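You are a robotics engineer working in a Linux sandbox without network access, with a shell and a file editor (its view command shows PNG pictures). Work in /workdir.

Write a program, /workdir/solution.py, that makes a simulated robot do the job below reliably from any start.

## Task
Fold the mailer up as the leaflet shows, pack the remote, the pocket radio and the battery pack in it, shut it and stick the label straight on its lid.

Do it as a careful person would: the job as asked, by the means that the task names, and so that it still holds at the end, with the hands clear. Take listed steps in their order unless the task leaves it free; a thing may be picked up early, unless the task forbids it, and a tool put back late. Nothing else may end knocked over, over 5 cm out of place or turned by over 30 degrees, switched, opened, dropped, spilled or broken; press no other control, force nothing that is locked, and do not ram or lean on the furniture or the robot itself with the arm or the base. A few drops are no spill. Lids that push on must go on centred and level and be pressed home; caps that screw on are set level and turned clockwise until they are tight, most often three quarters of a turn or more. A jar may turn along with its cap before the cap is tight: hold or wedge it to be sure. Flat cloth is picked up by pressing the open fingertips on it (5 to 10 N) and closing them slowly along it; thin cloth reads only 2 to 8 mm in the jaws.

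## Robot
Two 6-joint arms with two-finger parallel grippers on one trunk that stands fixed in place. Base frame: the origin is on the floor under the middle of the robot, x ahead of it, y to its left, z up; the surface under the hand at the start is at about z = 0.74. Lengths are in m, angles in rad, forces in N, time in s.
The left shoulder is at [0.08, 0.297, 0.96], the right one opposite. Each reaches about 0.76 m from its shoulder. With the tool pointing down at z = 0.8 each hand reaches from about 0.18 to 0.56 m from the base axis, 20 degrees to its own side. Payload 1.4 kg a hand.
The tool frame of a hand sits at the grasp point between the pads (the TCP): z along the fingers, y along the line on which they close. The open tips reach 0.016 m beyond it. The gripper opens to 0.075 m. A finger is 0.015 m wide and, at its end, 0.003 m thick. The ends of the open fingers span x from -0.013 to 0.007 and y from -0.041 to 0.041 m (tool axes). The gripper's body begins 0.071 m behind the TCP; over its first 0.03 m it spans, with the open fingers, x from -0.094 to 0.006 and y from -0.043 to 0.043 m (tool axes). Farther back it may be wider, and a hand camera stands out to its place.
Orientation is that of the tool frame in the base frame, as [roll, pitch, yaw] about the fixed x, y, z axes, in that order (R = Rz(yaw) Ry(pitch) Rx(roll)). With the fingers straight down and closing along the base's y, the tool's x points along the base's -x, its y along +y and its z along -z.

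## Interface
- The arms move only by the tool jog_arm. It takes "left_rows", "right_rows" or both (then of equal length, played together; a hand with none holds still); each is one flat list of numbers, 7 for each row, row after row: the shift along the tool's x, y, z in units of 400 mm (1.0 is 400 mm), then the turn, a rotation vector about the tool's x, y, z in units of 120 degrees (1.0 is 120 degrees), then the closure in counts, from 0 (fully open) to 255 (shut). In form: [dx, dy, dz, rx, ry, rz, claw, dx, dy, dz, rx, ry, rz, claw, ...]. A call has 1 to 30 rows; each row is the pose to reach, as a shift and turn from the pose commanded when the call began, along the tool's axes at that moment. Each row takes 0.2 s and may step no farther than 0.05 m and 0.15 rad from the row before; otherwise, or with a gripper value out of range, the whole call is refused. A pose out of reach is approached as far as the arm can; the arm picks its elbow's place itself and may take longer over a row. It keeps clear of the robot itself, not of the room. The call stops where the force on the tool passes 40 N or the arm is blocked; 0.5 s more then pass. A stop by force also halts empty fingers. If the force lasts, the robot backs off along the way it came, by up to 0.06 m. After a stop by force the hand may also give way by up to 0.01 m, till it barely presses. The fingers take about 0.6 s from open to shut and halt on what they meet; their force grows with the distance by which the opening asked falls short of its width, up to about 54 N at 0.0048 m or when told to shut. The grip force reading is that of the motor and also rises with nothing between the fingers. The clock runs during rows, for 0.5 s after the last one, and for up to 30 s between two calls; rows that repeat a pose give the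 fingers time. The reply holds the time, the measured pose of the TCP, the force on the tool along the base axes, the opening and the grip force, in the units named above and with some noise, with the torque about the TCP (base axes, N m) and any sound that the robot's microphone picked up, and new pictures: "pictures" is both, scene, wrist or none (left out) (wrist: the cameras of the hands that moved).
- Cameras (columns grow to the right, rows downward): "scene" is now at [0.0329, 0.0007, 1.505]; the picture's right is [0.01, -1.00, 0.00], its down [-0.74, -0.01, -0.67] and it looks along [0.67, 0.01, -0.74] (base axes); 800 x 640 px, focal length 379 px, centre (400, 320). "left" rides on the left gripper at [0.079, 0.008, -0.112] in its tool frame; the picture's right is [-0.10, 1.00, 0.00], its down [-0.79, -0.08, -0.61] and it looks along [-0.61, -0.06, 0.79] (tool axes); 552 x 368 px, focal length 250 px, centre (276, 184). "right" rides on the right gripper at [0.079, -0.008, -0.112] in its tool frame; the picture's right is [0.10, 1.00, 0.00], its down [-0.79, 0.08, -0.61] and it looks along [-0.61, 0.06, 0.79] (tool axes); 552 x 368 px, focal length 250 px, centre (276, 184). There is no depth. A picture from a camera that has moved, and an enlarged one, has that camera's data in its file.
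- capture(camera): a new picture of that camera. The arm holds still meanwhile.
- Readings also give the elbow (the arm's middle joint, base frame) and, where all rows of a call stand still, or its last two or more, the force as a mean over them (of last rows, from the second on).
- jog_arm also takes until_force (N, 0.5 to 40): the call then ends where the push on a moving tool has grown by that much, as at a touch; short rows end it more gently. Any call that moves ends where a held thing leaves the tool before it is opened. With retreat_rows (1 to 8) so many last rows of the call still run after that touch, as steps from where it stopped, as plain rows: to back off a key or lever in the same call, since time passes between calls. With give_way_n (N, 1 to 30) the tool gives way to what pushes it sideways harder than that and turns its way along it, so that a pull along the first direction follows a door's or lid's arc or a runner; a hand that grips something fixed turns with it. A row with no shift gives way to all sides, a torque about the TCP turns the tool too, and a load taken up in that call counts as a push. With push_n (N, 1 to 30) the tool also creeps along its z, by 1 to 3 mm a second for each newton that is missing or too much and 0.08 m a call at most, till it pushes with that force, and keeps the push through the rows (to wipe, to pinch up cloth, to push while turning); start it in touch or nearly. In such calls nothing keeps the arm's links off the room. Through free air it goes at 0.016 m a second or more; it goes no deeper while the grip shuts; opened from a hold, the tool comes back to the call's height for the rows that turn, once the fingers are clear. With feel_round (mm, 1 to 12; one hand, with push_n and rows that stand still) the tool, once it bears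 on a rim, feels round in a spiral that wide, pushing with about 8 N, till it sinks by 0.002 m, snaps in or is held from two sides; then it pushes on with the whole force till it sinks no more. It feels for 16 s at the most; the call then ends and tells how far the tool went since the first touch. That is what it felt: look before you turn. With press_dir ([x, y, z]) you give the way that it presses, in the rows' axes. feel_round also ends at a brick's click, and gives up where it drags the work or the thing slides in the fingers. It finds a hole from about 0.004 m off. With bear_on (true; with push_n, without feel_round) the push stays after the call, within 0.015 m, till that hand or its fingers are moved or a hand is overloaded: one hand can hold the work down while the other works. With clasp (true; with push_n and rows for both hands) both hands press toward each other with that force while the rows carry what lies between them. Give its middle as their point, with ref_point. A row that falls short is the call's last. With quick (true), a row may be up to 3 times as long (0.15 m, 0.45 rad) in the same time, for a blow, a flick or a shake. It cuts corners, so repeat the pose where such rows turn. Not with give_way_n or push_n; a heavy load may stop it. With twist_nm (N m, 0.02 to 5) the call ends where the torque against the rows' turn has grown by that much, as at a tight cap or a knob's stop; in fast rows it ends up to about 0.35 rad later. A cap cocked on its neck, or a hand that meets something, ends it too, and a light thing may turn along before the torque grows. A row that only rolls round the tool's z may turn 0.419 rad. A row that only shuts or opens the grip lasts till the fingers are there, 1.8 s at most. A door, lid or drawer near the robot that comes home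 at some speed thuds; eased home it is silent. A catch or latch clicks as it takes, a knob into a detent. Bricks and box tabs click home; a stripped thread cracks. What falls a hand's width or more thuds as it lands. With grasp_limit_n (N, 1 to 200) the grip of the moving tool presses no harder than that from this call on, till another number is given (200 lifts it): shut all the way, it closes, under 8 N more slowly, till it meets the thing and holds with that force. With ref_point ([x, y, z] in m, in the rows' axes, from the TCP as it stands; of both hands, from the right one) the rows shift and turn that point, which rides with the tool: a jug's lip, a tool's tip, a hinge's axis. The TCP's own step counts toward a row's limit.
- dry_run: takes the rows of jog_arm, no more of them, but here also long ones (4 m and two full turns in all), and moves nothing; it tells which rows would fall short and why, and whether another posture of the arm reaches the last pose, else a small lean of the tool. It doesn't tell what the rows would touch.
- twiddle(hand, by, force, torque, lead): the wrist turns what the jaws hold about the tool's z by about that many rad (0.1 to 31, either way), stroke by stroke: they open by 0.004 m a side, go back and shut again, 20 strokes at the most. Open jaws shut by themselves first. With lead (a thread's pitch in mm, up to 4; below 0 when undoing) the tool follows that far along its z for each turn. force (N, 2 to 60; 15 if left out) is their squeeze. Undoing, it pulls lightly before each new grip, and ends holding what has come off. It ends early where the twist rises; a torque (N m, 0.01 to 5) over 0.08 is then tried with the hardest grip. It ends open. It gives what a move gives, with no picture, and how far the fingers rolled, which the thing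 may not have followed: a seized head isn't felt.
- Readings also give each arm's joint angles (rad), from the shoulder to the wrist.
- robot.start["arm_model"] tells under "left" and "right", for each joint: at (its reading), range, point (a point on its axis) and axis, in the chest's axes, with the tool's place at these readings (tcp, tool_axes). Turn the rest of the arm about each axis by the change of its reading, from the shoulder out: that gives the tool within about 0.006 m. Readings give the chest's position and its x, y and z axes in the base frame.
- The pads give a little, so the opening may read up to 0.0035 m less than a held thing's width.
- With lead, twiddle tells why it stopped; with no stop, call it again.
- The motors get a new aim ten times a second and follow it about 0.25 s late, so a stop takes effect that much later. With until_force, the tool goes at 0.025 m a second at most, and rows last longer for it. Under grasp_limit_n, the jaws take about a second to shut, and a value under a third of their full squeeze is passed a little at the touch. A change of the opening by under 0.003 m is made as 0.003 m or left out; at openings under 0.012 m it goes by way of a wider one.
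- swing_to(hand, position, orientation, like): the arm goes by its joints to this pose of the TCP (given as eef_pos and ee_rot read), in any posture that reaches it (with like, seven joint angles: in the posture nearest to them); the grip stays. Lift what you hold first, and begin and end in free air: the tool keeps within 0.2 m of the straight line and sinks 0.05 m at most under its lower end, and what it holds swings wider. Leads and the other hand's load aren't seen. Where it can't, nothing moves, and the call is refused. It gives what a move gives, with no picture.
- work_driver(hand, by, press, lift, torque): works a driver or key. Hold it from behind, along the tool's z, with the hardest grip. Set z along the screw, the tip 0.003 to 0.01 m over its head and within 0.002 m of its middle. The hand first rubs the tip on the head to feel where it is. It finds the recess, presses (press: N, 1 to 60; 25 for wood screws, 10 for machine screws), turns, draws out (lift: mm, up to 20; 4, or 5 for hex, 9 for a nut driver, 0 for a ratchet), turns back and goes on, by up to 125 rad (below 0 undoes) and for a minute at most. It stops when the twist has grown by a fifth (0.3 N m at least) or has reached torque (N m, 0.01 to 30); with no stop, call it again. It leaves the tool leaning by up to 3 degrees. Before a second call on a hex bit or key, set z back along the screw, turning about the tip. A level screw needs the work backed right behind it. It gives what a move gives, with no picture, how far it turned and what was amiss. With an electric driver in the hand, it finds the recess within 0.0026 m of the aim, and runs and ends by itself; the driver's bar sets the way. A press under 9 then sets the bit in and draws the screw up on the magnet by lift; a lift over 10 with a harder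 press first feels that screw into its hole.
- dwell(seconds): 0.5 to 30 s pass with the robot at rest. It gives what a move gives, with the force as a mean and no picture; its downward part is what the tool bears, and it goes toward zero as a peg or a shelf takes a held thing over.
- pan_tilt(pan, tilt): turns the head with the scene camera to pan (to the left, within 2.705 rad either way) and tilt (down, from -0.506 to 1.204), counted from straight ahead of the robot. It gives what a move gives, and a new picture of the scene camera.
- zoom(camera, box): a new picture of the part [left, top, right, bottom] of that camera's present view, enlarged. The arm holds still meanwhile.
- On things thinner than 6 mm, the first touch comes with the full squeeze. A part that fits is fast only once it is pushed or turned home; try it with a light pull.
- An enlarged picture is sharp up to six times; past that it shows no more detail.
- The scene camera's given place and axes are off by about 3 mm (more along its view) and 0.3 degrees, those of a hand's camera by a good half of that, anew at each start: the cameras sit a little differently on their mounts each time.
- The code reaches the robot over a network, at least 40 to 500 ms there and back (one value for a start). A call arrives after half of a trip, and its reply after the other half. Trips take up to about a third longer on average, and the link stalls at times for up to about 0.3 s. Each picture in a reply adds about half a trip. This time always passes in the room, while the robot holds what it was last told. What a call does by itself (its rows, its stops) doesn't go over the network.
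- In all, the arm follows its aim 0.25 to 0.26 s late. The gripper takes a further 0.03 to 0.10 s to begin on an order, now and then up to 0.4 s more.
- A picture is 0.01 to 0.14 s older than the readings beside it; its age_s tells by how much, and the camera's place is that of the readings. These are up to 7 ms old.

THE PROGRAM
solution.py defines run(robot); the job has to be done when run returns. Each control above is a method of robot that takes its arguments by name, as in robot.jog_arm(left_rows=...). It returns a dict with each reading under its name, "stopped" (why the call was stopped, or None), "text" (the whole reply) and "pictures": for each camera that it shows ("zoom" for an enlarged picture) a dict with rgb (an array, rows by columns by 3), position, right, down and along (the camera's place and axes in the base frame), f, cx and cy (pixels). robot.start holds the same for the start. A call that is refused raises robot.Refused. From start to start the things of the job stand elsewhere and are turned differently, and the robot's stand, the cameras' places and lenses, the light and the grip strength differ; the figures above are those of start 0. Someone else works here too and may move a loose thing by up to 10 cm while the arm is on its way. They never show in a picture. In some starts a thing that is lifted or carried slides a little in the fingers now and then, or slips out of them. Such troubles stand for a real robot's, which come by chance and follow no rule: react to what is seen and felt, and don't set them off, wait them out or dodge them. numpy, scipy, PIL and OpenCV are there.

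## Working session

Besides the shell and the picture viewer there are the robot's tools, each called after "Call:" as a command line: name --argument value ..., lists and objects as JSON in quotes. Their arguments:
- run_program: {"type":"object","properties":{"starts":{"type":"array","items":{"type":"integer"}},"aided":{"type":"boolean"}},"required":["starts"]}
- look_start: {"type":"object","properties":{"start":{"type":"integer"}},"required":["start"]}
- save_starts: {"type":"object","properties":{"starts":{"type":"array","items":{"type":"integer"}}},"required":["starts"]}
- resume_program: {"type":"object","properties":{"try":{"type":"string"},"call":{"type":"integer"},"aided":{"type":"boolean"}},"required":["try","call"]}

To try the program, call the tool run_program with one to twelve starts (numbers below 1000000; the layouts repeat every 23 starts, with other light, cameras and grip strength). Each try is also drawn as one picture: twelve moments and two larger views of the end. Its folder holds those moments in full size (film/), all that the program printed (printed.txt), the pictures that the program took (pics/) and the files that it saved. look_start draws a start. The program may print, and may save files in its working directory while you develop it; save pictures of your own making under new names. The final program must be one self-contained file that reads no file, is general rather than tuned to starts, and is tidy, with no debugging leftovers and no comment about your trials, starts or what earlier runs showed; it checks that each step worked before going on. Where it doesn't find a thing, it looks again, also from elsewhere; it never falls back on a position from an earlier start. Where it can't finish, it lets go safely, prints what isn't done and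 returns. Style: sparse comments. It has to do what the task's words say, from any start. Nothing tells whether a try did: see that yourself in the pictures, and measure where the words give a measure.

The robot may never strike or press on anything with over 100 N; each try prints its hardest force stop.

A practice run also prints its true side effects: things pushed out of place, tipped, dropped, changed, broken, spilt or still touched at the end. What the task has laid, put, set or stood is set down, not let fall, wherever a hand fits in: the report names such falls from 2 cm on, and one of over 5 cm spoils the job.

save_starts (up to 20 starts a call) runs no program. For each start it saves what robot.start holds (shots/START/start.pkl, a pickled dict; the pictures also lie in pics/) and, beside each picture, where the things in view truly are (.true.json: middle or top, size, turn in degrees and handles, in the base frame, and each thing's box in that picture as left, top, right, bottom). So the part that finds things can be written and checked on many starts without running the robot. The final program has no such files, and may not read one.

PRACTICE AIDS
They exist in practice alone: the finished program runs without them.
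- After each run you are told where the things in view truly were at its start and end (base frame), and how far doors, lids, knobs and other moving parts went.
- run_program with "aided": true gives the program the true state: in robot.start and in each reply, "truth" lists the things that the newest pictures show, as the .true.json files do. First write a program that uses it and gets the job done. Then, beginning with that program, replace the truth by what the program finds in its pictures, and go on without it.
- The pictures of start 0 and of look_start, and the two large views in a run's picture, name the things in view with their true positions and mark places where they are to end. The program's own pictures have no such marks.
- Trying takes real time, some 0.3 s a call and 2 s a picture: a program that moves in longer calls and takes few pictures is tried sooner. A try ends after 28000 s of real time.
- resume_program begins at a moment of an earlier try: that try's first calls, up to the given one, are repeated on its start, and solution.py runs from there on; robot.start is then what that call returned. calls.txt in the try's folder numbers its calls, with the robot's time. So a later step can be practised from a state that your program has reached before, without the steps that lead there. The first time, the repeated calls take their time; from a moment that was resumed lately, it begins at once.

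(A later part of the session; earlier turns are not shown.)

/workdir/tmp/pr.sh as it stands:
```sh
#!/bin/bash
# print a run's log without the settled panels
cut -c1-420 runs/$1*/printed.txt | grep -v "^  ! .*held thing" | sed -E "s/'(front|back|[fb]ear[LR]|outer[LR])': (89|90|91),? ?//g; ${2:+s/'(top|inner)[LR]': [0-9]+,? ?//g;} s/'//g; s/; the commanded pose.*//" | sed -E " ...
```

```bash
cd /workdir; for f in tmp/e29.py tmp/e30.py tmp/e31.py tmp/e32.py tmp/e35.py; do echo "## $f"; cat $f | cut -c1-220; done; tmp/pr.sh 038 | grep -E "LOOK|leant|choose" | cut -c1-190; grep -h "LOOK\|leant\|upright" runs/040_start5/printed.txt | cut -c1-220
```

```text
## tmp/e29.py
def run(robot):
    setup(robot)
    raise_side(job,L); checkpoint(job,'outerL')
    roll_side(job,L); checkpoint(job,'sideL')
## tmp/e30.py
def run(robot):
    setup(robot)
    raise_front(job,L); checkpoint(job,'front')
    overfold_back(job); checkpoint(job,'walls')
    go(job,R,rest_pose(R))
    clamp(job,L); lean_back(job,R,'back',66,1)
    for k in ('fear','bear'): fold_ear(job,R,k)
    go(job,R,rest_pose(R)); unclamp(job,L); go(job,L,rest_pose(L)); job.look(); checkpoint(job,'earsR')
    clamp(job,R)
    for k in ('fear','bear'): fold_ear(job,L,k)
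    checkpoint(job,'earsL')
    crease_side(job,L); checkpoint(job,'creasedL')
    stand_back(job,L); checkpoint(job,'stood')
    latch_side(job,L); checkpoint(job,'sideL')
## tmp/e31.py
def run(robot):
    setup(robot)
    arm=L; place=(-15,20)
    def aim(gap,z,fx,fz):
        return arm.pressing(side_pose(job,arm,(104.7-1000*gap,0,z),0,gap,*place), job.way(-fx,0,-fz)), claw_for(gap)
    for gap,z,fz in ((0.034,22,6),(0.028,20,6),(0.023,18,6),(0.019,17,6),(0.016,16,6),(0.013,15,6),(0.0100,14,6)):
        bot.move({arm:aim(gap,z,0,fz)},speed=0.04,rest=2)
        say(job,arm,f'gap {gap} {arm.gap} {bot.reply["left_gripper_force"]}')
    checkpoint(job,'g10')
    bot.wait(3); say(job,arm,'wait')
    look(job,'squeezed',(-80,0,40),0.08)
    bot.move({arm:aim(0.010,8,0,14)},speed=0.04,rest=2)
    say(job,arm,f'down {arm.gap} {bot.reply["left_gripper_force"]}')
    for gap in (0.014,0.02,0.03):
        bot.move({arm:aim(gap,14,0,0)},speed=0.04,rest=2)
        say(job,arm,f'gap {gap} {arm.gap} {bot.reply["left_gripper_force"]}')
    look(job,'open',(-80,0,40),0.08)
## tmp/e32.py
def run(robot):
    setup(robot)
    arm=L; place=(-15,20)
    bot.wait(2)
    bot.move({arm: (side_pose(job, arm, (87, 0, 12), 0, 0.026, *place), claw_for(0.026)), R: R.pressing(R.held,-15*UP)}, speed=0.05)
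    bot.move({arm: side_pose(job, arm, (87, 0, 95), 0, 0.026, *place)})
    job.look(topL=80,innerL=100,outerL=90,back=90)
    bot.move({arm:(side_pose(job,arm,(98,0,80),0,0,*place),SHUT)})
    bot.move({arm:[side_pose(job,arm,(98,0,71),0,0,*place), arm.pressing(side_pose(job,arm,(98,0,68),0,0,*place),-3*UP)]},speed=0.05); say(job,arm,'touch')
    bot.move({arm:arm.pressing(side_pose(job,arm,(98,0,68),0,0,*place),-18*UP)},speed=0.05,rest=8); say(job,arm,'press')
    bot.move({arm:[side_pose(job,arm,(98,0,70),0,0,*place),side_pose(job,arm,(98,0,90),0,0,*place)]}); say(job,arm,'off')
    lean_back(job,L,'lid',-45,4)
    go(job,L,rest_pose(L)); unclamp(job,R); go(job,R,rest_pose(R)); job.look(); checkpoint(job,'sideL')
    clamp(job,L)
    crease_side(job,R); checkpoint(job,'creasedR')
    latch_side(job,R); checkpoint(job,'sideR')
    fold_wing(job,R); checkpoint(job,'wingR')
## tmp/e35.py
def run(robot):
    job=Job(robot); bot=job.bot
    job.survey()
    out=dict(B=job.B, fix=bot.head_fix, start_truth=robot.start.get('truth'), views={})
    def keep(name,v):
        out['views'][name]=dict(view={k:x for k,x in v.__dict__.items() if k!='tints'}, truth=bot.reply.get('truth'), arms=[dict(q=a.q,gap=a.gap) for a in bot.arms]); savepic(name,v.rgb); save('survey',out)
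    keep('all',bot.overview())
    keep('leftside',bot.overview(np.array([[x,y,TABLE] for x in (0.24,0.76) for y in (0.02,0.62)]),0))
    keep('rightside',bot.overview(np.array([[x,y,z] for x in (0.28,0.72) for y in (-0.1,-0.58) for z in (0.74,0.82)]),0))
    T=truth(bot.reply)
    if 'label' in T:
        c=np.array(T['label']['centre']); keep('label',bot.overview(np.array([c+[x,y,z] for x in (-0.08,0.08) for y in (-0.08,0.08) for z in (-0.07,0)]),0))
    keep('leaflet',bot.overview(np.array([[0.8,y,z] for y in (-0.33,0.33) for z in (0.74,1.05)]),0))
  choose the front wall left [20, 35, 20] room 10 slack 0.97
  choose a place to hold the mailer right [70, 0, 180, 20, 0] room -1 slack 0.90 arm:-1@0/fin13 front:-1@5/fin12 fearR:3@5/fin15
70 LOOK 0 front {front: 47, back: 43}
  choose the front wall left [20, 35, 20] room 11 slack 1.01
  choose a place to hold the mailer right [70, 32, 180, 28, 0] room 7 slack 0.90
79 LOOK 1 front {front: 78, back: 43}
  choose the lid left [8, -40, -120] room -6 slack 0.14 wingL:-6@1/fin15 lid:-3@3/fin12 flap:3@4/body12
  choose a place to hold the mailer right [205, 10, 180, 35, 0] room 21 slack 0.48
93 LOOK 2 back {wingL: 6, bearL: -36, bearR: -36, back: 96}
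  choose the lid right [100, 65, 0] room 13 slack 0.54
101 leant r [ 71.2 124.5 150.6] aim [ 71.3 125.8 150.9] F [ 1.3 -2.7 -0.4] (0.409, -0.04, -92.0, 4) {front: 93, lid: -3, bearR: -36, back: 65} 
103 LOOK 3 back {lid: -2, back: 81, bearR: -35}
  choose an ear right [25, 0, 45, 135] room 8 slack 0.34
109 LOOK 4 fearR {bearR: -35, back: 81}
  choose an ear right [-5, -50, 55, 45] room -4 slack 0.61 feeder:-4@0/body2 bearR:-4@0/fin9 fearR:-3@6/fin12
114 LOOK 5 bearR {back: 81}
120 LOOK 6  {}
  choose an ear left [25, 0, 45, 135] room 7 slack 0.51
129 LOOK 7 fearL {bearL: -30, back: 83}
  choose an ear left [-5, -35, 63, 90] room -1 slack 0.45 bearL:-1@0/fin9 remote:1@0/body3 wingL:3@6/body0 fearL:3@6/fin12
134 LOOK 8 bearL {wingL: 7, }
  choose the side left [-15, 20] room 13 slack 0.49
149 LOOK 9 outerL topL innerL {innerL: 11, topL: 40, outerL: 49, wingL: 7}
  choose the lid left [165, 50, 45, 75] room -7 slack 0.57 wingL:-7@2/fin8 lid:-3@2/fin4 flap:-0@2/fin7
153 LOOK 10 back {wingL: -2, innerL: 11, back: 92, topL: 40, }
  choose the side left [-15, 20] room 1 slack 0.76 flap:1@3/arm7 arm:2@3/fin15
165 LOOK 11 outerL topL innerL back {innerL: 62, topL: 54, wingL: -2, outerL: 52, }
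171 LOOK 0 topL innerL outerL back {'front': 90, 'topL': 80, 'innerL': 99, 'outerL': 90, 'fearL': 90, 'fearR': 89, 'wingL': -2, 'bearL': 90, 'bearR': 92}
177 leant l [-75.1 129.6 133.8] aim [-80.9 128.1 123.3] F [-1.4 -3.5  1.2] (0.42, -0.054, -94.0, 0) {'front': 90, 'wingL': -2, 'fearR': 89, 'lid': -37, 'bearR': 92, 'fearL': 90, 'bearL': 90, 'back': 84, 'topL': 86} 
179 LOOK 1 lid {'front': 90, 'wingL': -2, 'fearR': 89, 'lid': -18, 'topL': 86, 'bearR': 92, 'fearL': 90, 'back': 88, 'bearL': 90}
185 LOOK 2  {'fearR': 89, 'bearR': 92}
203 LOOK 3 outerR topR innerR {'front': 90, 'innerR': 3, 'topR': 53, 'fearL': 90, 'outerR': 50, 'innerL': 93, 'fearR': 89, 'outerL': 90, 'topL': 86, 'bearR': 91, 'bearL': 90}
224 LOOK 4 outerR topR innerR back {'front': 90, 'topR': 82, 'innerR': 98, 'outerR': 90, 'fearL': 90, 'fearR': 90, 'bearR': 90, 'innerL': 93, 'outerL': 90, 'topL': 86}
232 LOOK 5 wingR {'wingR': 20, 'front': 90, 'fearL': 90, 'innerL': 93, 'topR': 82, 'outerL': 90, 'topL': 86, 'bearR': 90, 'bearL': 90, 'outerR': 90, 'innerR': 98}
```

```bash
cd /workdir; ls; wc -l src/*.py; cat build.py; cat src/a_core.py src/b_model.py
```

```text
build.py
pics
runs
shots
solution.py
src
start0
tmp
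   108 src/a_core.py
   104 src/b_model.py
   335 src/c_robot.py
   263 src/d_see.py
   154 src/d_track.py
   189 src/e_survey.py
    91 src/f_plan.py
    85 src/f_slide.py
   399 src/g_fold.py
    91 src/h_shut.py
   167 src/i_pack.py
    95 src/j_label.py
   143 src/x_dev.py
  2224 total
import sys,glob,pickle,base64,zlib
parts=[open(f).read() for f in sorted(glob.glob('src/[a-w]_*.py'))]
if len(sys.argv)>1:
    parts.append(open('src/x_dev.py').read())
    if len(sys.argv)>2:
        raw=open(sys.argv[2],'rb').read(); print('resume at call',pickle.loads(raw)['calls'])
        parts.append('STATE = %r\n'%base64.b64encode(zlib.compress(raw)))
    parts.append(open(sys.argv[1]).read())
s=''.join(parts); compile(s,'solution.py','exec'); open('solution.py','w').write(s)
import numpy as np
import cv2
from scipy.optimize import least_squares
from scipy.spatial.transform import Rotation

HANDS = ('left', 'right')
UP = np.array([0.0, 0.0, 1.0])
rad = np.radians


def vec(*a):
    return np.array(a, float)


def unit(v):
    v = np.asarray(v, float)
    return v / np.linalg.norm(v)


def rot(v):
    return cv2.Rodrigues(np.asarray(v, float))[0]


def rotvec(R):
    return Rotation.from_matrix(R).as_rotvec()


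def pose(R=np.eye(3), p=(0, 0, 0)):
    T = np.eye(4)
    T[:3, :3], T[:3, 3] = R, p
    return T


def inv(T):
    return pose(T[:3, :3].T, -T[:3, :3].T @ T[:3, 3])


def apply(T, P):
    return np.asarray(P, float) @ T[:3, :3].T + T[:3, 3]


def hinge(point, axis, angle):
    R = rot(np.asarray(axis, float) * angle)
    return pose(R, point - R @ point)


def blend(A, B, t):
    R = rot(rotvec(B[:3, :3] @ A[:3, :3].T) * t) @ A[:3, :3]
    return pose(R, A[:3, 3] + (B[:3, 3] - A[:3, 3]) * t)


def apart(A, B):
    return np.linalg.norm(A[:3, 3] - B[:3, 3]), np.linalg.norm(rotvec(A[:3, :3].T @ B[:3, :3]))


def wrap(a, period=2 * np.pi):
    return (a + period / 2) % period - period / 2


def read_pose(reply, hand):
    return pose(Rotation.from_euler('xyz', reply[hand + '_ee_rot']).as_matrix(), reply[hand + '_eef_pos'])


class Chain:
    """Kinematics of one arm, in the base frame."""
    JOINTS = [0, 1, 3, 4, 5, 6]

    def __init__(self, start, hand):
        m = start['arm_model'][hand]
        chest = pose(np.array(start['chest axes']).T, start['chest position'])
        pick = lambda key: np.array(m[key], float)[self.JOINTS]
        self.at, self.range = pick('at'), pick('range')
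        self.point = apply(chest, pick('point'))
        self.axis = np.array([unit(chest[:3, :3] @ a) for a in pick('axis')])
        self.tool = chest @ pose(Rotation.from_matrix(np.array(m['tool_axes']).T).as_matrix(), m['tcp'])

    def links(self, q):
        """How far each link has moved from where it was at the start; q may be a stack of postures."""
        twist = np.zeros((6, 4, 4))
        twist[:, :3, :3] = np.cross(np.eye(3), self.axis[:, None])
        twist[:, :3, 3] = np.cross(self.point, self.axis)
        d = (q - self.at)[..., None, None]
        T = np.eye(4) + np.sin(d) * twist + (1 - np.cos(d)) * (twist @ twist)
        for k in range(1, 6):
            T[..., k, :, :] = T[..., k - 1, :, :] @ T[..., k, :, :]
        return T

    def frames(self, q):
        T = self.links(q)
        points = (T[..., :3, :3] @ self.point[..., None])[..., 0] + T[..., :3, 3]
        return T[..., 5, :, :] @ self.tool, points, (T[..., :3, :3] @ self.axis[..., None])[..., 0]

    def solve(self, goal, q, margin=0.0, offset=0.0):
        lo, hi = self.range[:, 0] + margin + offset, self.range[:, 1] - margin + offset
        shape, goal = goal.shape[:-2], goal.reshape(-1, 4, 4)
        q = np.clip(np.broadcast_to(q, shape + (6,)), lo, hi).reshape(-1, 6)
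        miss, open_ = np.zeros(len(q)), np.arange(len(q))
        for _ in range(30):
            T, points, axes = self.frames(q[open_])
            e = np.c_[goal[open_, :3, 3] - T[:, :3, 3], 0.2 * rotvec(goal[open_, :3, :3] @ T[:, :3, :3].transpose(0, 2, 1))]
            miss[open_] = np.linalg.norm(e, axis=1)
            J = np.concatenate([np.cross(axes, T[:, None, :3, 3] - points), 0.2 * axes], 2)
            step = np.linalg.solve(J @ J.transpose(0, 2, 1) + 2e-5 * np.eye(6), J @ e[..., None])[..., 0]
            q[open_] = np.clip(q[open_] + step * 0.4 / np.maximum(np.abs(step).max(1, keepdims=True), 0.4), lo, hi)
            open_ = open_[miss[open_] > 1e-4]
            if not len(open_):
                break
        return q.reshape(shape + (6,)), miss.reshape(shape)


# ---------------------------------------------------------------- the mailer
CARD = 0.003


def mirrored(half):
    return half + [(-x, y) for x, y in half[::-1]]


def make_panels():
    """name: (parent, point on the crease, axis, outline), in the flat blank's frame (lid toward +y)."""
    notch = [(10.2 * np.cos(a), -129.3 + 10.2 * np.sin(a)) for a in rad([75, 45, 20, 0])]
    round_ = [(65.5 + 22 * np.cos(a), 291 + 22 * np.sin(a)) for a in rad([0, 22, 45, 68, 90])]
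    ear = [(100, 67.5), (157, 67.5), (160.4, 71), (160.4, 110.8), (134, 124.8), (100, 127.2)]
    wing = [(92.3, 131.4), (104.7, 134), (117.8, 142), (130, 155), (140, 170), (148, 184.5), (148, 227), (92.3, 246.7)]
    table = {
        'base': (None, (0, 0), (1, 0), mirrored([(103.2, -64), (103.2, 64)])),
        'front': ('base', (0, -64), (-1, 0), mirrored(notch + [(100, -129.3), (100, -64)])),
        'back': ('base', (0, 64), (1, 0), mirrored([(100, 64), (100, 129.2)])),
        'lid': ('back', (0, 129.2), (1, 0), mirrored([(92.3, 129.2), (92.3, 253.3)])),
        'flap': ('lid', (0, 253.3), (1, 0), mirrored([(87.5, 253.3)] + round_))}
    for side, s in (('L', -1), ('R', 1)):
        for name, parent, x, outline in (
                ('fear', 'front', 100, [(x, -y) for x, y in ear[::-1]]),
                ('bear', 'back', 100, ear),
                ('wing', 'lid', 92.3, wing),
                ('outer', 'base', 103.2, [(103.2, -65.5), (168.2, -65.5), (168.2, 65.5), (103.2, 65.5)]),
                ('top', 'outer' + side, 168.2, [(168.2, -61.5), (175, -61.4), (175, 61.4), (168.2, 61.5)]),
                ('inner', 'top' + side, 175, [(175, -61.4), (238.6, -58.5), (238.6, 58.5), (175, 61.4)])):
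            table[name + side] = (parent, (s * x, 0), (0, -s), [(s * a, b) for a, b in outline[::s]])
    return {n: (p, vec(*c, 500 * CARD) / 1000, vec(*a, 0), np.array(o) / 1000) for n, (p, c, a, o) in table.items()}


PANELS = make_panels()


def panel_frames(B, angles):
    F = {}
    for name, (parent, point, axis, _) in PANELS.items():
        F[name] = B if parent is None else F[parent] @ hinge(point, axis, rad(angles.get(name, 0.0)))
    return F


def inside(poly, P):
    a, b = poly, np.roll(poly, -1, 0)
    x, y = P[:, :1], P[:, 1:2]
    with np.errstate(divide='ignore', invalid='ignore'):
        cross = ((a[:, 1] > y) != (b[:, 1] > y)) & (x < a[:, 0] + (y - a[:, 1]) * (b[:, 0] - a[:, 0]) / (b[:, 1] - a[:, 1]))
    return cross.sum(1) % 2 == 1


def make_rims(step=0.005):
    """Per panel: points along its outline, their outward normals, and whether the rim is a cut edge."""
    rims = {}
    for name, (_, _, _, poly) in PANELS.items():
        P, N = [], []
        for a, b in zip(poly, np.roll(poly, -1, 0)):
            n = max(1, int(np.linalg.norm(b - a) / step))
            P += [a + (b - a) * (i + 0.5) / n for i in range(n)]
            N += [unit([b[1] - a[1], a[0] - b[0]])] * n
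        P, N = np.array(P), np.array(N)
        cut = ~np.any([inside(o[3], P + 0.001 * N) for o in PANELS.values()], 0)
        rims[name] = (np.c_[P, np.zeros(len(P))], np.c_[N, np.zeros(len(P))], cut)
    return rims


RIMS = make_rims()


class View:
    """A picture and its camera."""

    def __init__(self, pic, T=None):
        self.rgb, self.f, self.c = pic['rgb'], pic['f'], vec(pic['cx'] - 0.5, pic['cy'] - 0.5)
        R = Rotation.from_matrix(np.array([pic['right'], pic['down'], pic['along']]).T).as_matrix()
        self.T = pose(R, pic['position']) if T is None else T
        self.h, self.w = self.rgb.shape[:2]

    def project(self, P, T=None):
        Q = apply(inv(self.T if T is None else T), P)
        return Q[..., :2] / np.maximum(Q[..., 2:], 0.01) * self.f + self.c

    def on_plane(self, uv, z):
        uv = np.asarray(uv, float)
        d = np.concatenate([(uv - self.c) / self.f, np.ones(uv.shape[:-1] + (1,))], -1) @ self.T[:3, :3].T
        return self.T[:3, 3] + d * (z - self.T[2, 3]) / d[..., 2:]

    def sample(self, image, uv):
        uv = uv.astype(np.float32)
        return cv2.remap(image, uv[..., 0], uv[..., 1], cv2.INTER_LINEAR, borderMode=cv2.BORDER_REPLICATE)


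def panel_blocks(B, angles, skip=()):
    """Thin blocks that cover the panels; a wing takes two."""
    blocks = []
    for name, T in panel_frames(B, angles).items():
        if name in skip:
            continue
        outline = PANELS[name][3]
        wing = name.startswith('wing')
        for part in (outline[abs(outline[:, 0]) < 0.12], outline[outline[:, 1] > 0.16]) if wing else [outline]:
            blocks.append((T @ pose(p=(*(part.max(0) + part.min(0)) / 2, CARD / 2)), vec(*np.ptp(part, axis=0) / 2, CARD / 2)))
    return blocks
```

```bash
cd /workdir; cat src/c_robot.py
```

```text
# ---------------------------------------------------------------- the robot
TABLE = 0.74
TIP = 0.016
OPEN, SHUT = 0, 255
STIFFNESS = vec(80, 80, 80, 15, 10, 10)
LAG = vec(2.8, 6.0, 5.0, 2.6, 3.6, 3.8) / 1000


class Trouble(Exception):
    pass


def claw_for(gap):
    return float(np.clip(255 * (1 - gap / 0.075), 0, 255))


def gap_for(claw):
    return 0.075 * (1 - claw / SHUT)


def tool_at(tip, along, x_hint):
    """Tool pose with the shut fingertips at tip, the fingers along `along` and the camera toward x_hint."""
    z = unit(along)
    x = unit(x_hint - z * (z @ x_hint))
    return pose(np.array([x, np.cross(z, x), z]).T, tip - TIP * z)


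def heading(azimuth, tilt):
    """Unit vector that leans from straight down by tilt toward azimuth (degrees)."""
    a, t = rad(azimuth), rad(tilt)
    return vec(np.sin(t) * np.cos(a), np.sin(t) * np.sin(a), -np.cos(t))


def shifted(T, d):
    return pose(T[:3, :3], T[:3, 3] + d)


def hand_hulls(gap):
    """Convex pieces of the gripper, in the tool frame."""
    def slabs(*cuts):
        return np.array([(x, y, z) for z, xs, ys in cuts for x in xs for y in ys]) / 1000
    h, out = 500 * gap, []
    for s in (-1, 1):
        cuts = [(15, (-6, 6.5), (s * h, s * (h + 2.5))), (-15, (-35, 7), (s * h, s * (h + 8))),
                (-58, (-78, 7), (s * (h + 3), s * (h + 27))), (-76, (-94, 7), (s * (h + 3), s * (h + 27)))]
        out += [slabs(*cuts[:2]), slabs(*cuts[1:])]
    return out + [slabs((-68, (-94, 7), (-45, 45)), (-98, (-94, 7), (-45, 45))),
                  slabs((-98, (-92, -15), (-29, 29)), (-160, (-73, -15), (-29, 29))),
                  slabs((-117, (-15, 75), (-12, 12)), (-127, (-15, 75), (-12, 12))),
                  slabs((-104, (72, 100), (-20, 20)), (-136, (72, 100), (-20, 20)))]


# Balls that cover an arm stretched ahead: link, x, z, radius (mm).
STRETCHED = vec(0, 0, np.pi / 2, 0, np.pi / 2, 0)
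ARM_BALLS = np.array([(2, 80, 1224, 55), (2, 135, 1275, 40), (2, 190, 1284, 36), (2, 245, 1284, 36), (2, 295, 1284, 38),
                      (2, 338, 1277, 47), (3, 366, 1313, 35), (3, 399, 1345, 42), (4, 408, 1284, 36), (5, 445, 1284, 32)])


FINGER_BALLS = [(x, y, z, r, room) for xs, y, z, r, room in (
    ((-3, 3.5), 1.5, 12, 3.5, -99), ((-13, 3), 2.5, 2, 4, -99), ((-26, -12, 2.5), 4, -12, 5, -3), ((-39, -20, 0), 7, -28, 7.5, 0),
    ((-55, -30, -4), 12, -47, 11, 4), ((-76, -42, -6), 15, -66, 13, 8)) for x in xs]
BODY_BALLS = ([(x, y, -83, 16, 8) for x in (-80, -55, -31, -7) for y in (-31, 31)] + [(-44, 0, -120, 30, 8)]
              + [(x, 0, -120, r, 8) for x, r in ((5, 13), (30, 12), (55, 12), (86, 22))])
# The clearance that each ball should have while the fingertips work.
ROOM = np.array([12] * len(ARM_BALLS) + [b[4] for b in BODY_BALLS + 2 * FINGER_BALLS]) / 1000


def hand_balls(gap):
    fingers = [(x, s * (500 * gap + y), z, r) for s in (-1, 1) for x, y, z, r, _ in FINGER_BALLS]
    return np.array([b[:4] for b in BODY_BALLS] + fingers) / 1000


def gap_to_balls(A, B):
    """For each ball of A, the gap to the nearest ball of B."""
    B = B.reshape(-1, 4)
    d = (A[..., :3] ** 2).sum(-1)[..., None] + (B[:, :3] ** 2).sum(1) - 2 * A[..., :3] @ B[:, :3].T
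    return (np.sqrt(np.maximum(d, 0)) - B[:, 3]).min(-1) - A[..., 3]


def gap_to_blocks(A, blocks):
    """For each ball, the gap to the nearest block; a block is (pose, half sizes)."""
    gap = np.full(A.shape[:-1], np.inf)
    for T, half in blocks:
        d = abs((A[..., :3] - T[:3, 3]) @ T[:3, :3]) - half
        gap = np.minimum(gap, np.sqrt((np.maximum(d, 0) ** 2).sum(-1)) + np.minimum(d.max(-1), 0))
    return gap - A[..., 3]


# The table and the robot's own stand.
FIXED = [(pose(p=middle), vec(1, 1, 1)) for middle in ((0.5, 0, TABLE - 1), (0.175 - 1, 0, 0.872 - 1))]


class Arm:
    """One arm, with a model of how its true pose differs from its readings."""

    def __init__(self, start, hand):
        self.hand, self.side = hand, 1 if hand == 'left' else -1
        self.chain = Chain(start, hand)
        self.error = np.zeros(12)
        self.q = self.chain.at
        self.order = read_pose(start, hand)
        self.lead = np.zeros(6)
        self.claw = claw_for(start[hand + '_finger_gap'])
        self.mount = inv(self.order) @ View(start['pictures'][hand]).T
        self.camera, self.sights, self.fingertips, self.table = self.mount, [], [], None
        self.load = np.zeros((0, 4))
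        self.read(start)
        self.aim_q = self.q

    def read(self, reply):
        seed = np.array(reply[self.hand + '_joint angles'])[Chain.JOINTS]
        self.q = self.chain.solve(read_pose(reply, self.hand), seed, -0.1)[0]
        self.gap, self.force = reply[self.hand + '_finger_gap'], np.array(reply[self.hand + '_wrist_force'])

    def stand(self, e):
        return pose(rot(e[:3]), e[3:6] + self.chain.point[0] - rot(e[:3]) @ self.chain.point[0])

    def true(self, q, e=None):
        e = self.error if e is None else e
        return self.stand(e) @ self.chain.frames(q + e[6:12])[0]

    def joints_for(self, T, seed, margin=0.02):
        off = self.error[6:12]
        q, miss = self.chain.solve(inv(self.stand(self.error)) @ T, seed + off, margin, off)
        return q - off, miss

    def jacobian(self, q, point):
        _, points, axes = self.chain.frames(q + self.error[6:])
        return np.cross(axes, point - points).T

    def pressing(self, T, force, point=None):
        """The aim with which the soft joints hold the tool at T while it exerts this force."""
        q = self.joints_for(T, self.aim_q)[0]
        return self.true(q + self.jacobian(q, apply(T, [0, 0, TIP]) if point is None else point).T @ force / STIFFNESS)

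    def balls(self, q, gap):
        """Middles and radii of balls that cover the arm and hand."""
        home, hand = self.chain.links(STRETCHED), np.vstack([hand_balls(gap), self.load])
        P = np.vstack([[apply(inv(home[k]), vec(x, 300 * self.side, z) / 1000) for k, x, z, _ in ARM_BALLS], apply(self.chain.tool, hand[:, :3])])
        T = (self.stand(self.error) @ self.chain.links(q + self.error[6:]))[..., np.r_[ARM_BALLS[:, 0], [5] * len(hand)], :3, :]
        out = np.empty(T.shape[:-2] + (4,))
        out[..., :3], out[..., 3] = np.einsum('...ij,...j', T, np.c_[P, np.ones(len(P))]), np.r_[ARM_BALLS[:, 3] / 1000, hand[:, 3]]
        return out

    def slack(self, q):
        """How far the nearest joint is from its limit; a nearly straight elbow counts as a limit."""
        return np.minimum(q - self.chain.range[:, 0] - [0, 0, 0.35, 0, 0, 0], self.chain.range[:, 1] - q).min(-1)

    @property
    def now(self):
        return self.true(self.q)

    @property
    def aim(self):
        return self.true(self.aim_q)

    @property
    def tip(self):
        return apply(self.now, [0, 0, TIP])

    def calibrate(self):
        """Fit the error model, and the camera's place on the hand, to the camera poses seen so far."""
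        spread = np.r_[[0.015] * 3, [0.015] * 3, 0.008, 0.008, 0.008, 0.08, 0.008, 0.08]

        def misfit(x):
            camera = self.mount @ pose(rot(x[12:15]), x[15:])
            out = [x[:12] / spread, x[12:15] / 0.003, x[15:] / 0.002]
            for point, ray in self.fingertips:
                seen = apply(inv(camera), point)
                out.append((seen[:2] / seen[2] - ray) / 0.002)
            for q, T, W in self.sights:
                D = inv(T) @ self.true(q, x) @ camera
                out.append(W @ np.r_[rotvec(D[:3, :3]), D[:3, 3]])
            return np.concatenate(out)
        fit = least_squares(misfit, np.r_[self.error, np.zeros(6)], loss='soft_l1', f_scale=2.0)
        self.error = fit.x[:12]
        self.camera = self.mount @ pose(rot(fit.x[12:15]), fit.x[15:])
        return fit.fun[18 + 2 * len(self.fingertips):].reshape(-1, 6)


class Robot:
    def __init__(self, robot):
        self.robot, self.calls = robot, 0
        self.left, self.right = (Arm(robot.start, h) for h in HANDS)
        self.arms = (self.left, self.right)
        self.head_fix, self.table = np.eye(4), None
        self.head = View(robot.start['pictures']['scene'])
        self.heard = []

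    def call(self, name, **args):
        self.calls += 1
        self.reply = getattr(self.robot, name)(**args)
        self.odd(name)
        self.heard += [line for line in self.reply['text'].split('\n') if line.startswith('heard') and 'click' in line]
        if 'left_eef_pos' in self.reply:
            for arm in self.arms:
                arm.read(self.reply)
        return self.reply

    def odd(self, name):
        lines = [l for l in self.reply['text'].split('\n') if l and not l.startswith(('clock', 'left_', 'right_', 'chest', 'head pan', 'left joints', 'right joints', 'stops so far', 'taken')) and 'cx and cy' not in l]
        if lines:
            print('  !', self.calls, name, lines)

    def swing(self, arm, q):
        P = arm.chain.frames(q)[0]
        self.call('swing_to', hand=arm.hand, position=P[:3, 3].tolist(), orientation=Rotation.from_matrix(P[:3, :3]).as_euler('xyz').tolist(),
                  like=np.insert(q, 2, 0).tolist())
        arm.aim_q, arm.order, arm.lead = q, P, np.zeros(6)

    def turn_head(self, target):
        d = target - self.head.T[:3, 3]
        tilt = min(1.2, np.arctan2(-d[2], np.hypot(d[0], d[1])))
        self.head = View(self.call('pan_tilt', pan=float(np.arctan2(d[1], d[0])), tilt=float(tilt))['pictures']['scene'])
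        return self.head

    def overview(self, points=None, margin=0.1):
        """A picture of the head camera, enlarged round the given points."""
        if points is None:
            view = View(self.call('capture', camera='scene')['pictures']['scene'])
        else:
            uv = self.head.project(points, self.head_fix @ self.head.T)
            middle, size = (uv.max(0) + uv.min(0)) / 2, np.ptp(uv, axis=0) * (1 + 2 * margin)
            half = np.clip(max(size[0] / 10, size[1] / 8), 13.4, 79) * vec(5, 4)
            middle = np.clip(middle, half, vec(self.head.w, self.head.h) - half)
            view = View(self.call('zoom', camera='scene', box=[int(round(b)) for b in np.r_[middle - half, middle + half]])['pictures']['zoom'])
        view.T, view.table = self.head_fix @ self.head.T, self.table
        return view

    def hand_view(self, arm, reply=None):
        reply = reply or self.call('capture', camera=arm.hand)
        view = View(reply['pictures'][arm.hand], arm.now @ arm.camera)
        view.table = arm.table
        return view

    def play(self, plans, **options):
        """Run rows given per arm as lists of (joint angles, claw)."""
        count = max(len(p) for p in plans.values())
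        pieces = -(-count // 30)
        size = -(-count // pieces)
        pictures = options.pop('pictures', 'none')
        for first in range(0, count, size):
            args = {}
            for arm, plan in plans.items():
                rows, origin = [], inv(arm.order)
                for i in range(first, min(count, first + size)):
                    q, arm.claw = plan[min(i, len(plan) - 1)]
                    arm.lead = np.clip(arm.lead + (q - arm.aim_q) / 0.004, -1, 1)
                    arm.aim_q, arm.order = q, arm.chain.frames(q + LAG * arm.lead)[0]
                    D = origin @ arm.order
                    rows += [*(D[:3, 3] / 0.4), *(rotvec(D[:3, :3]) / rad(120)), arm.claw]
                args[arm.hand + '_rows'] = [float(r) for r in rows]
            reply = self.call('jog_arm', pictures=pictures if first + size >= count else 'none', **args, **options)
            short = [a for a in plans if a.hand + ' hand out of reach' in reply['text']]
            for arm in self.arms if reply['stopped'] else short:
                if reply['stopped']:
                    arm.aim_q, arm.order, arm.lead = arm.q, arm.chain.frames(arm.q)[0], np.zeros(6)
                else:
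                    self.swing(arm, arm.q)
            if reply['stopped'] or short:
                break
        return reply

    def move(self, ways, speed=0.15, rest=0, **options):
        """Move along straight pieces. ways: per arm a list of poses, or of (pose, claw); the lists run in step."""
        ways = {a: [w if isinstance(w, tuple) else (w, None) for w in (way if isinstance(way, list) else [way])]
                for a, way in ways.items()}
        plans = {a: [(a.aim_q, a.claw)] for a in ways}
        for k in range(max(len(w) for w in ways.values())):
            legs, n = {}, 1
            for arm, way in ways.items():
                q, claw = plans[arm][-1]
                here = arm.true(q)
                goal, new = way[k] if k < len(way) else (here, None)
                d, a = apart(here, goal)
                n = max(n, int(np.ceil(max(d / (0.2 * speed), a / min(0.11, 1.3 * speed)) - 1e-6)))
                legs[arm] = here, goal, claw, claw if new is None else new
            for arm, (here, goal, claw, new) in legs.items():
                for i in range(1, n + 1):
                    q, miss = arm.joints_for(blend(here, goal, i / n), plans[arm][-1][0])
                    self.note_miss(arm, miss, k)
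                    plans[arm].append((q, claw + (new - claw) * i / n))
        return self.play({a: p[1:] + [p[-1]] * rest for a, p in plans.items()}, **options)

    def note_miss(self, arm, miss, k):
        if miss > 0.003:
            raise Trouble(f'a pose is out of the {arm.hand} arm\'s reach ({k}, {miss:.3f})')

    def glide(self, routes, **options):
        """Move by the joints. routes: per arm a list of (posture, claw)."""
        plans = {}
        for arm, route in routes.items():
            plan = [(arm.aim_q, arm.claw)]
            for goal, claw in route:
                n = max(1, int(abs(claw - plan[-1][1]) / 80))
                while True:
                    Q = np.linspace(plan[-1][0], goal, n + 1)
                    T = arm.true(Q)
                    worst = max(max(np.divide(apart(A, B), (0.04, 0.12))) for A, B in zip(T, T[1:]))
                    if worst <= 1:
                        break
                    n = max(n + 1, int(n * worst))
                plan += list(zip(Q, np.linspace(plan[-1][1], claw, n + 1)))[1:]
            plans[arm] = plan[1:]
        return self.play(plans, **options)

    def travel(self, goals, **options):
        """Move by the joints, through free air."""
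        routes = {}
        for arm, goal in goals.items():
            goal, claw = goal if isinstance(goal, tuple) else (goal, arm.claw)
            q, miss = arm.joints_for(goal, arm.chain.at)
            self.note_miss(arm, miss, -1)
            routes[arm] = [(q, claw)]
        return self.glide(routes, **options)

    def wait(self, seconds):
        self.call('dwell', seconds=seconds)

    def grip(self, claws, **options):
        return self.play({a: [(a.aim_q, c)] for a, c in claws.items()}, **options)

    def settle(self, goals, within=0.001, tries=3):
        """Trim the aim until the hands are at their goals."""
        for _ in range(tries):
            ways = {}
            for arm, goal in goals.items():
                e = apply(goal, [0, 0, TIP]) - arm.tip
                if np.linalg.norm(e) > within:
                    ways[arm] = shifted(arm.aim, 0.7 * e * min(1, 0.01 / np.linalg.norm(e)))
            if not ways:
                return
            self.move(ways)
```

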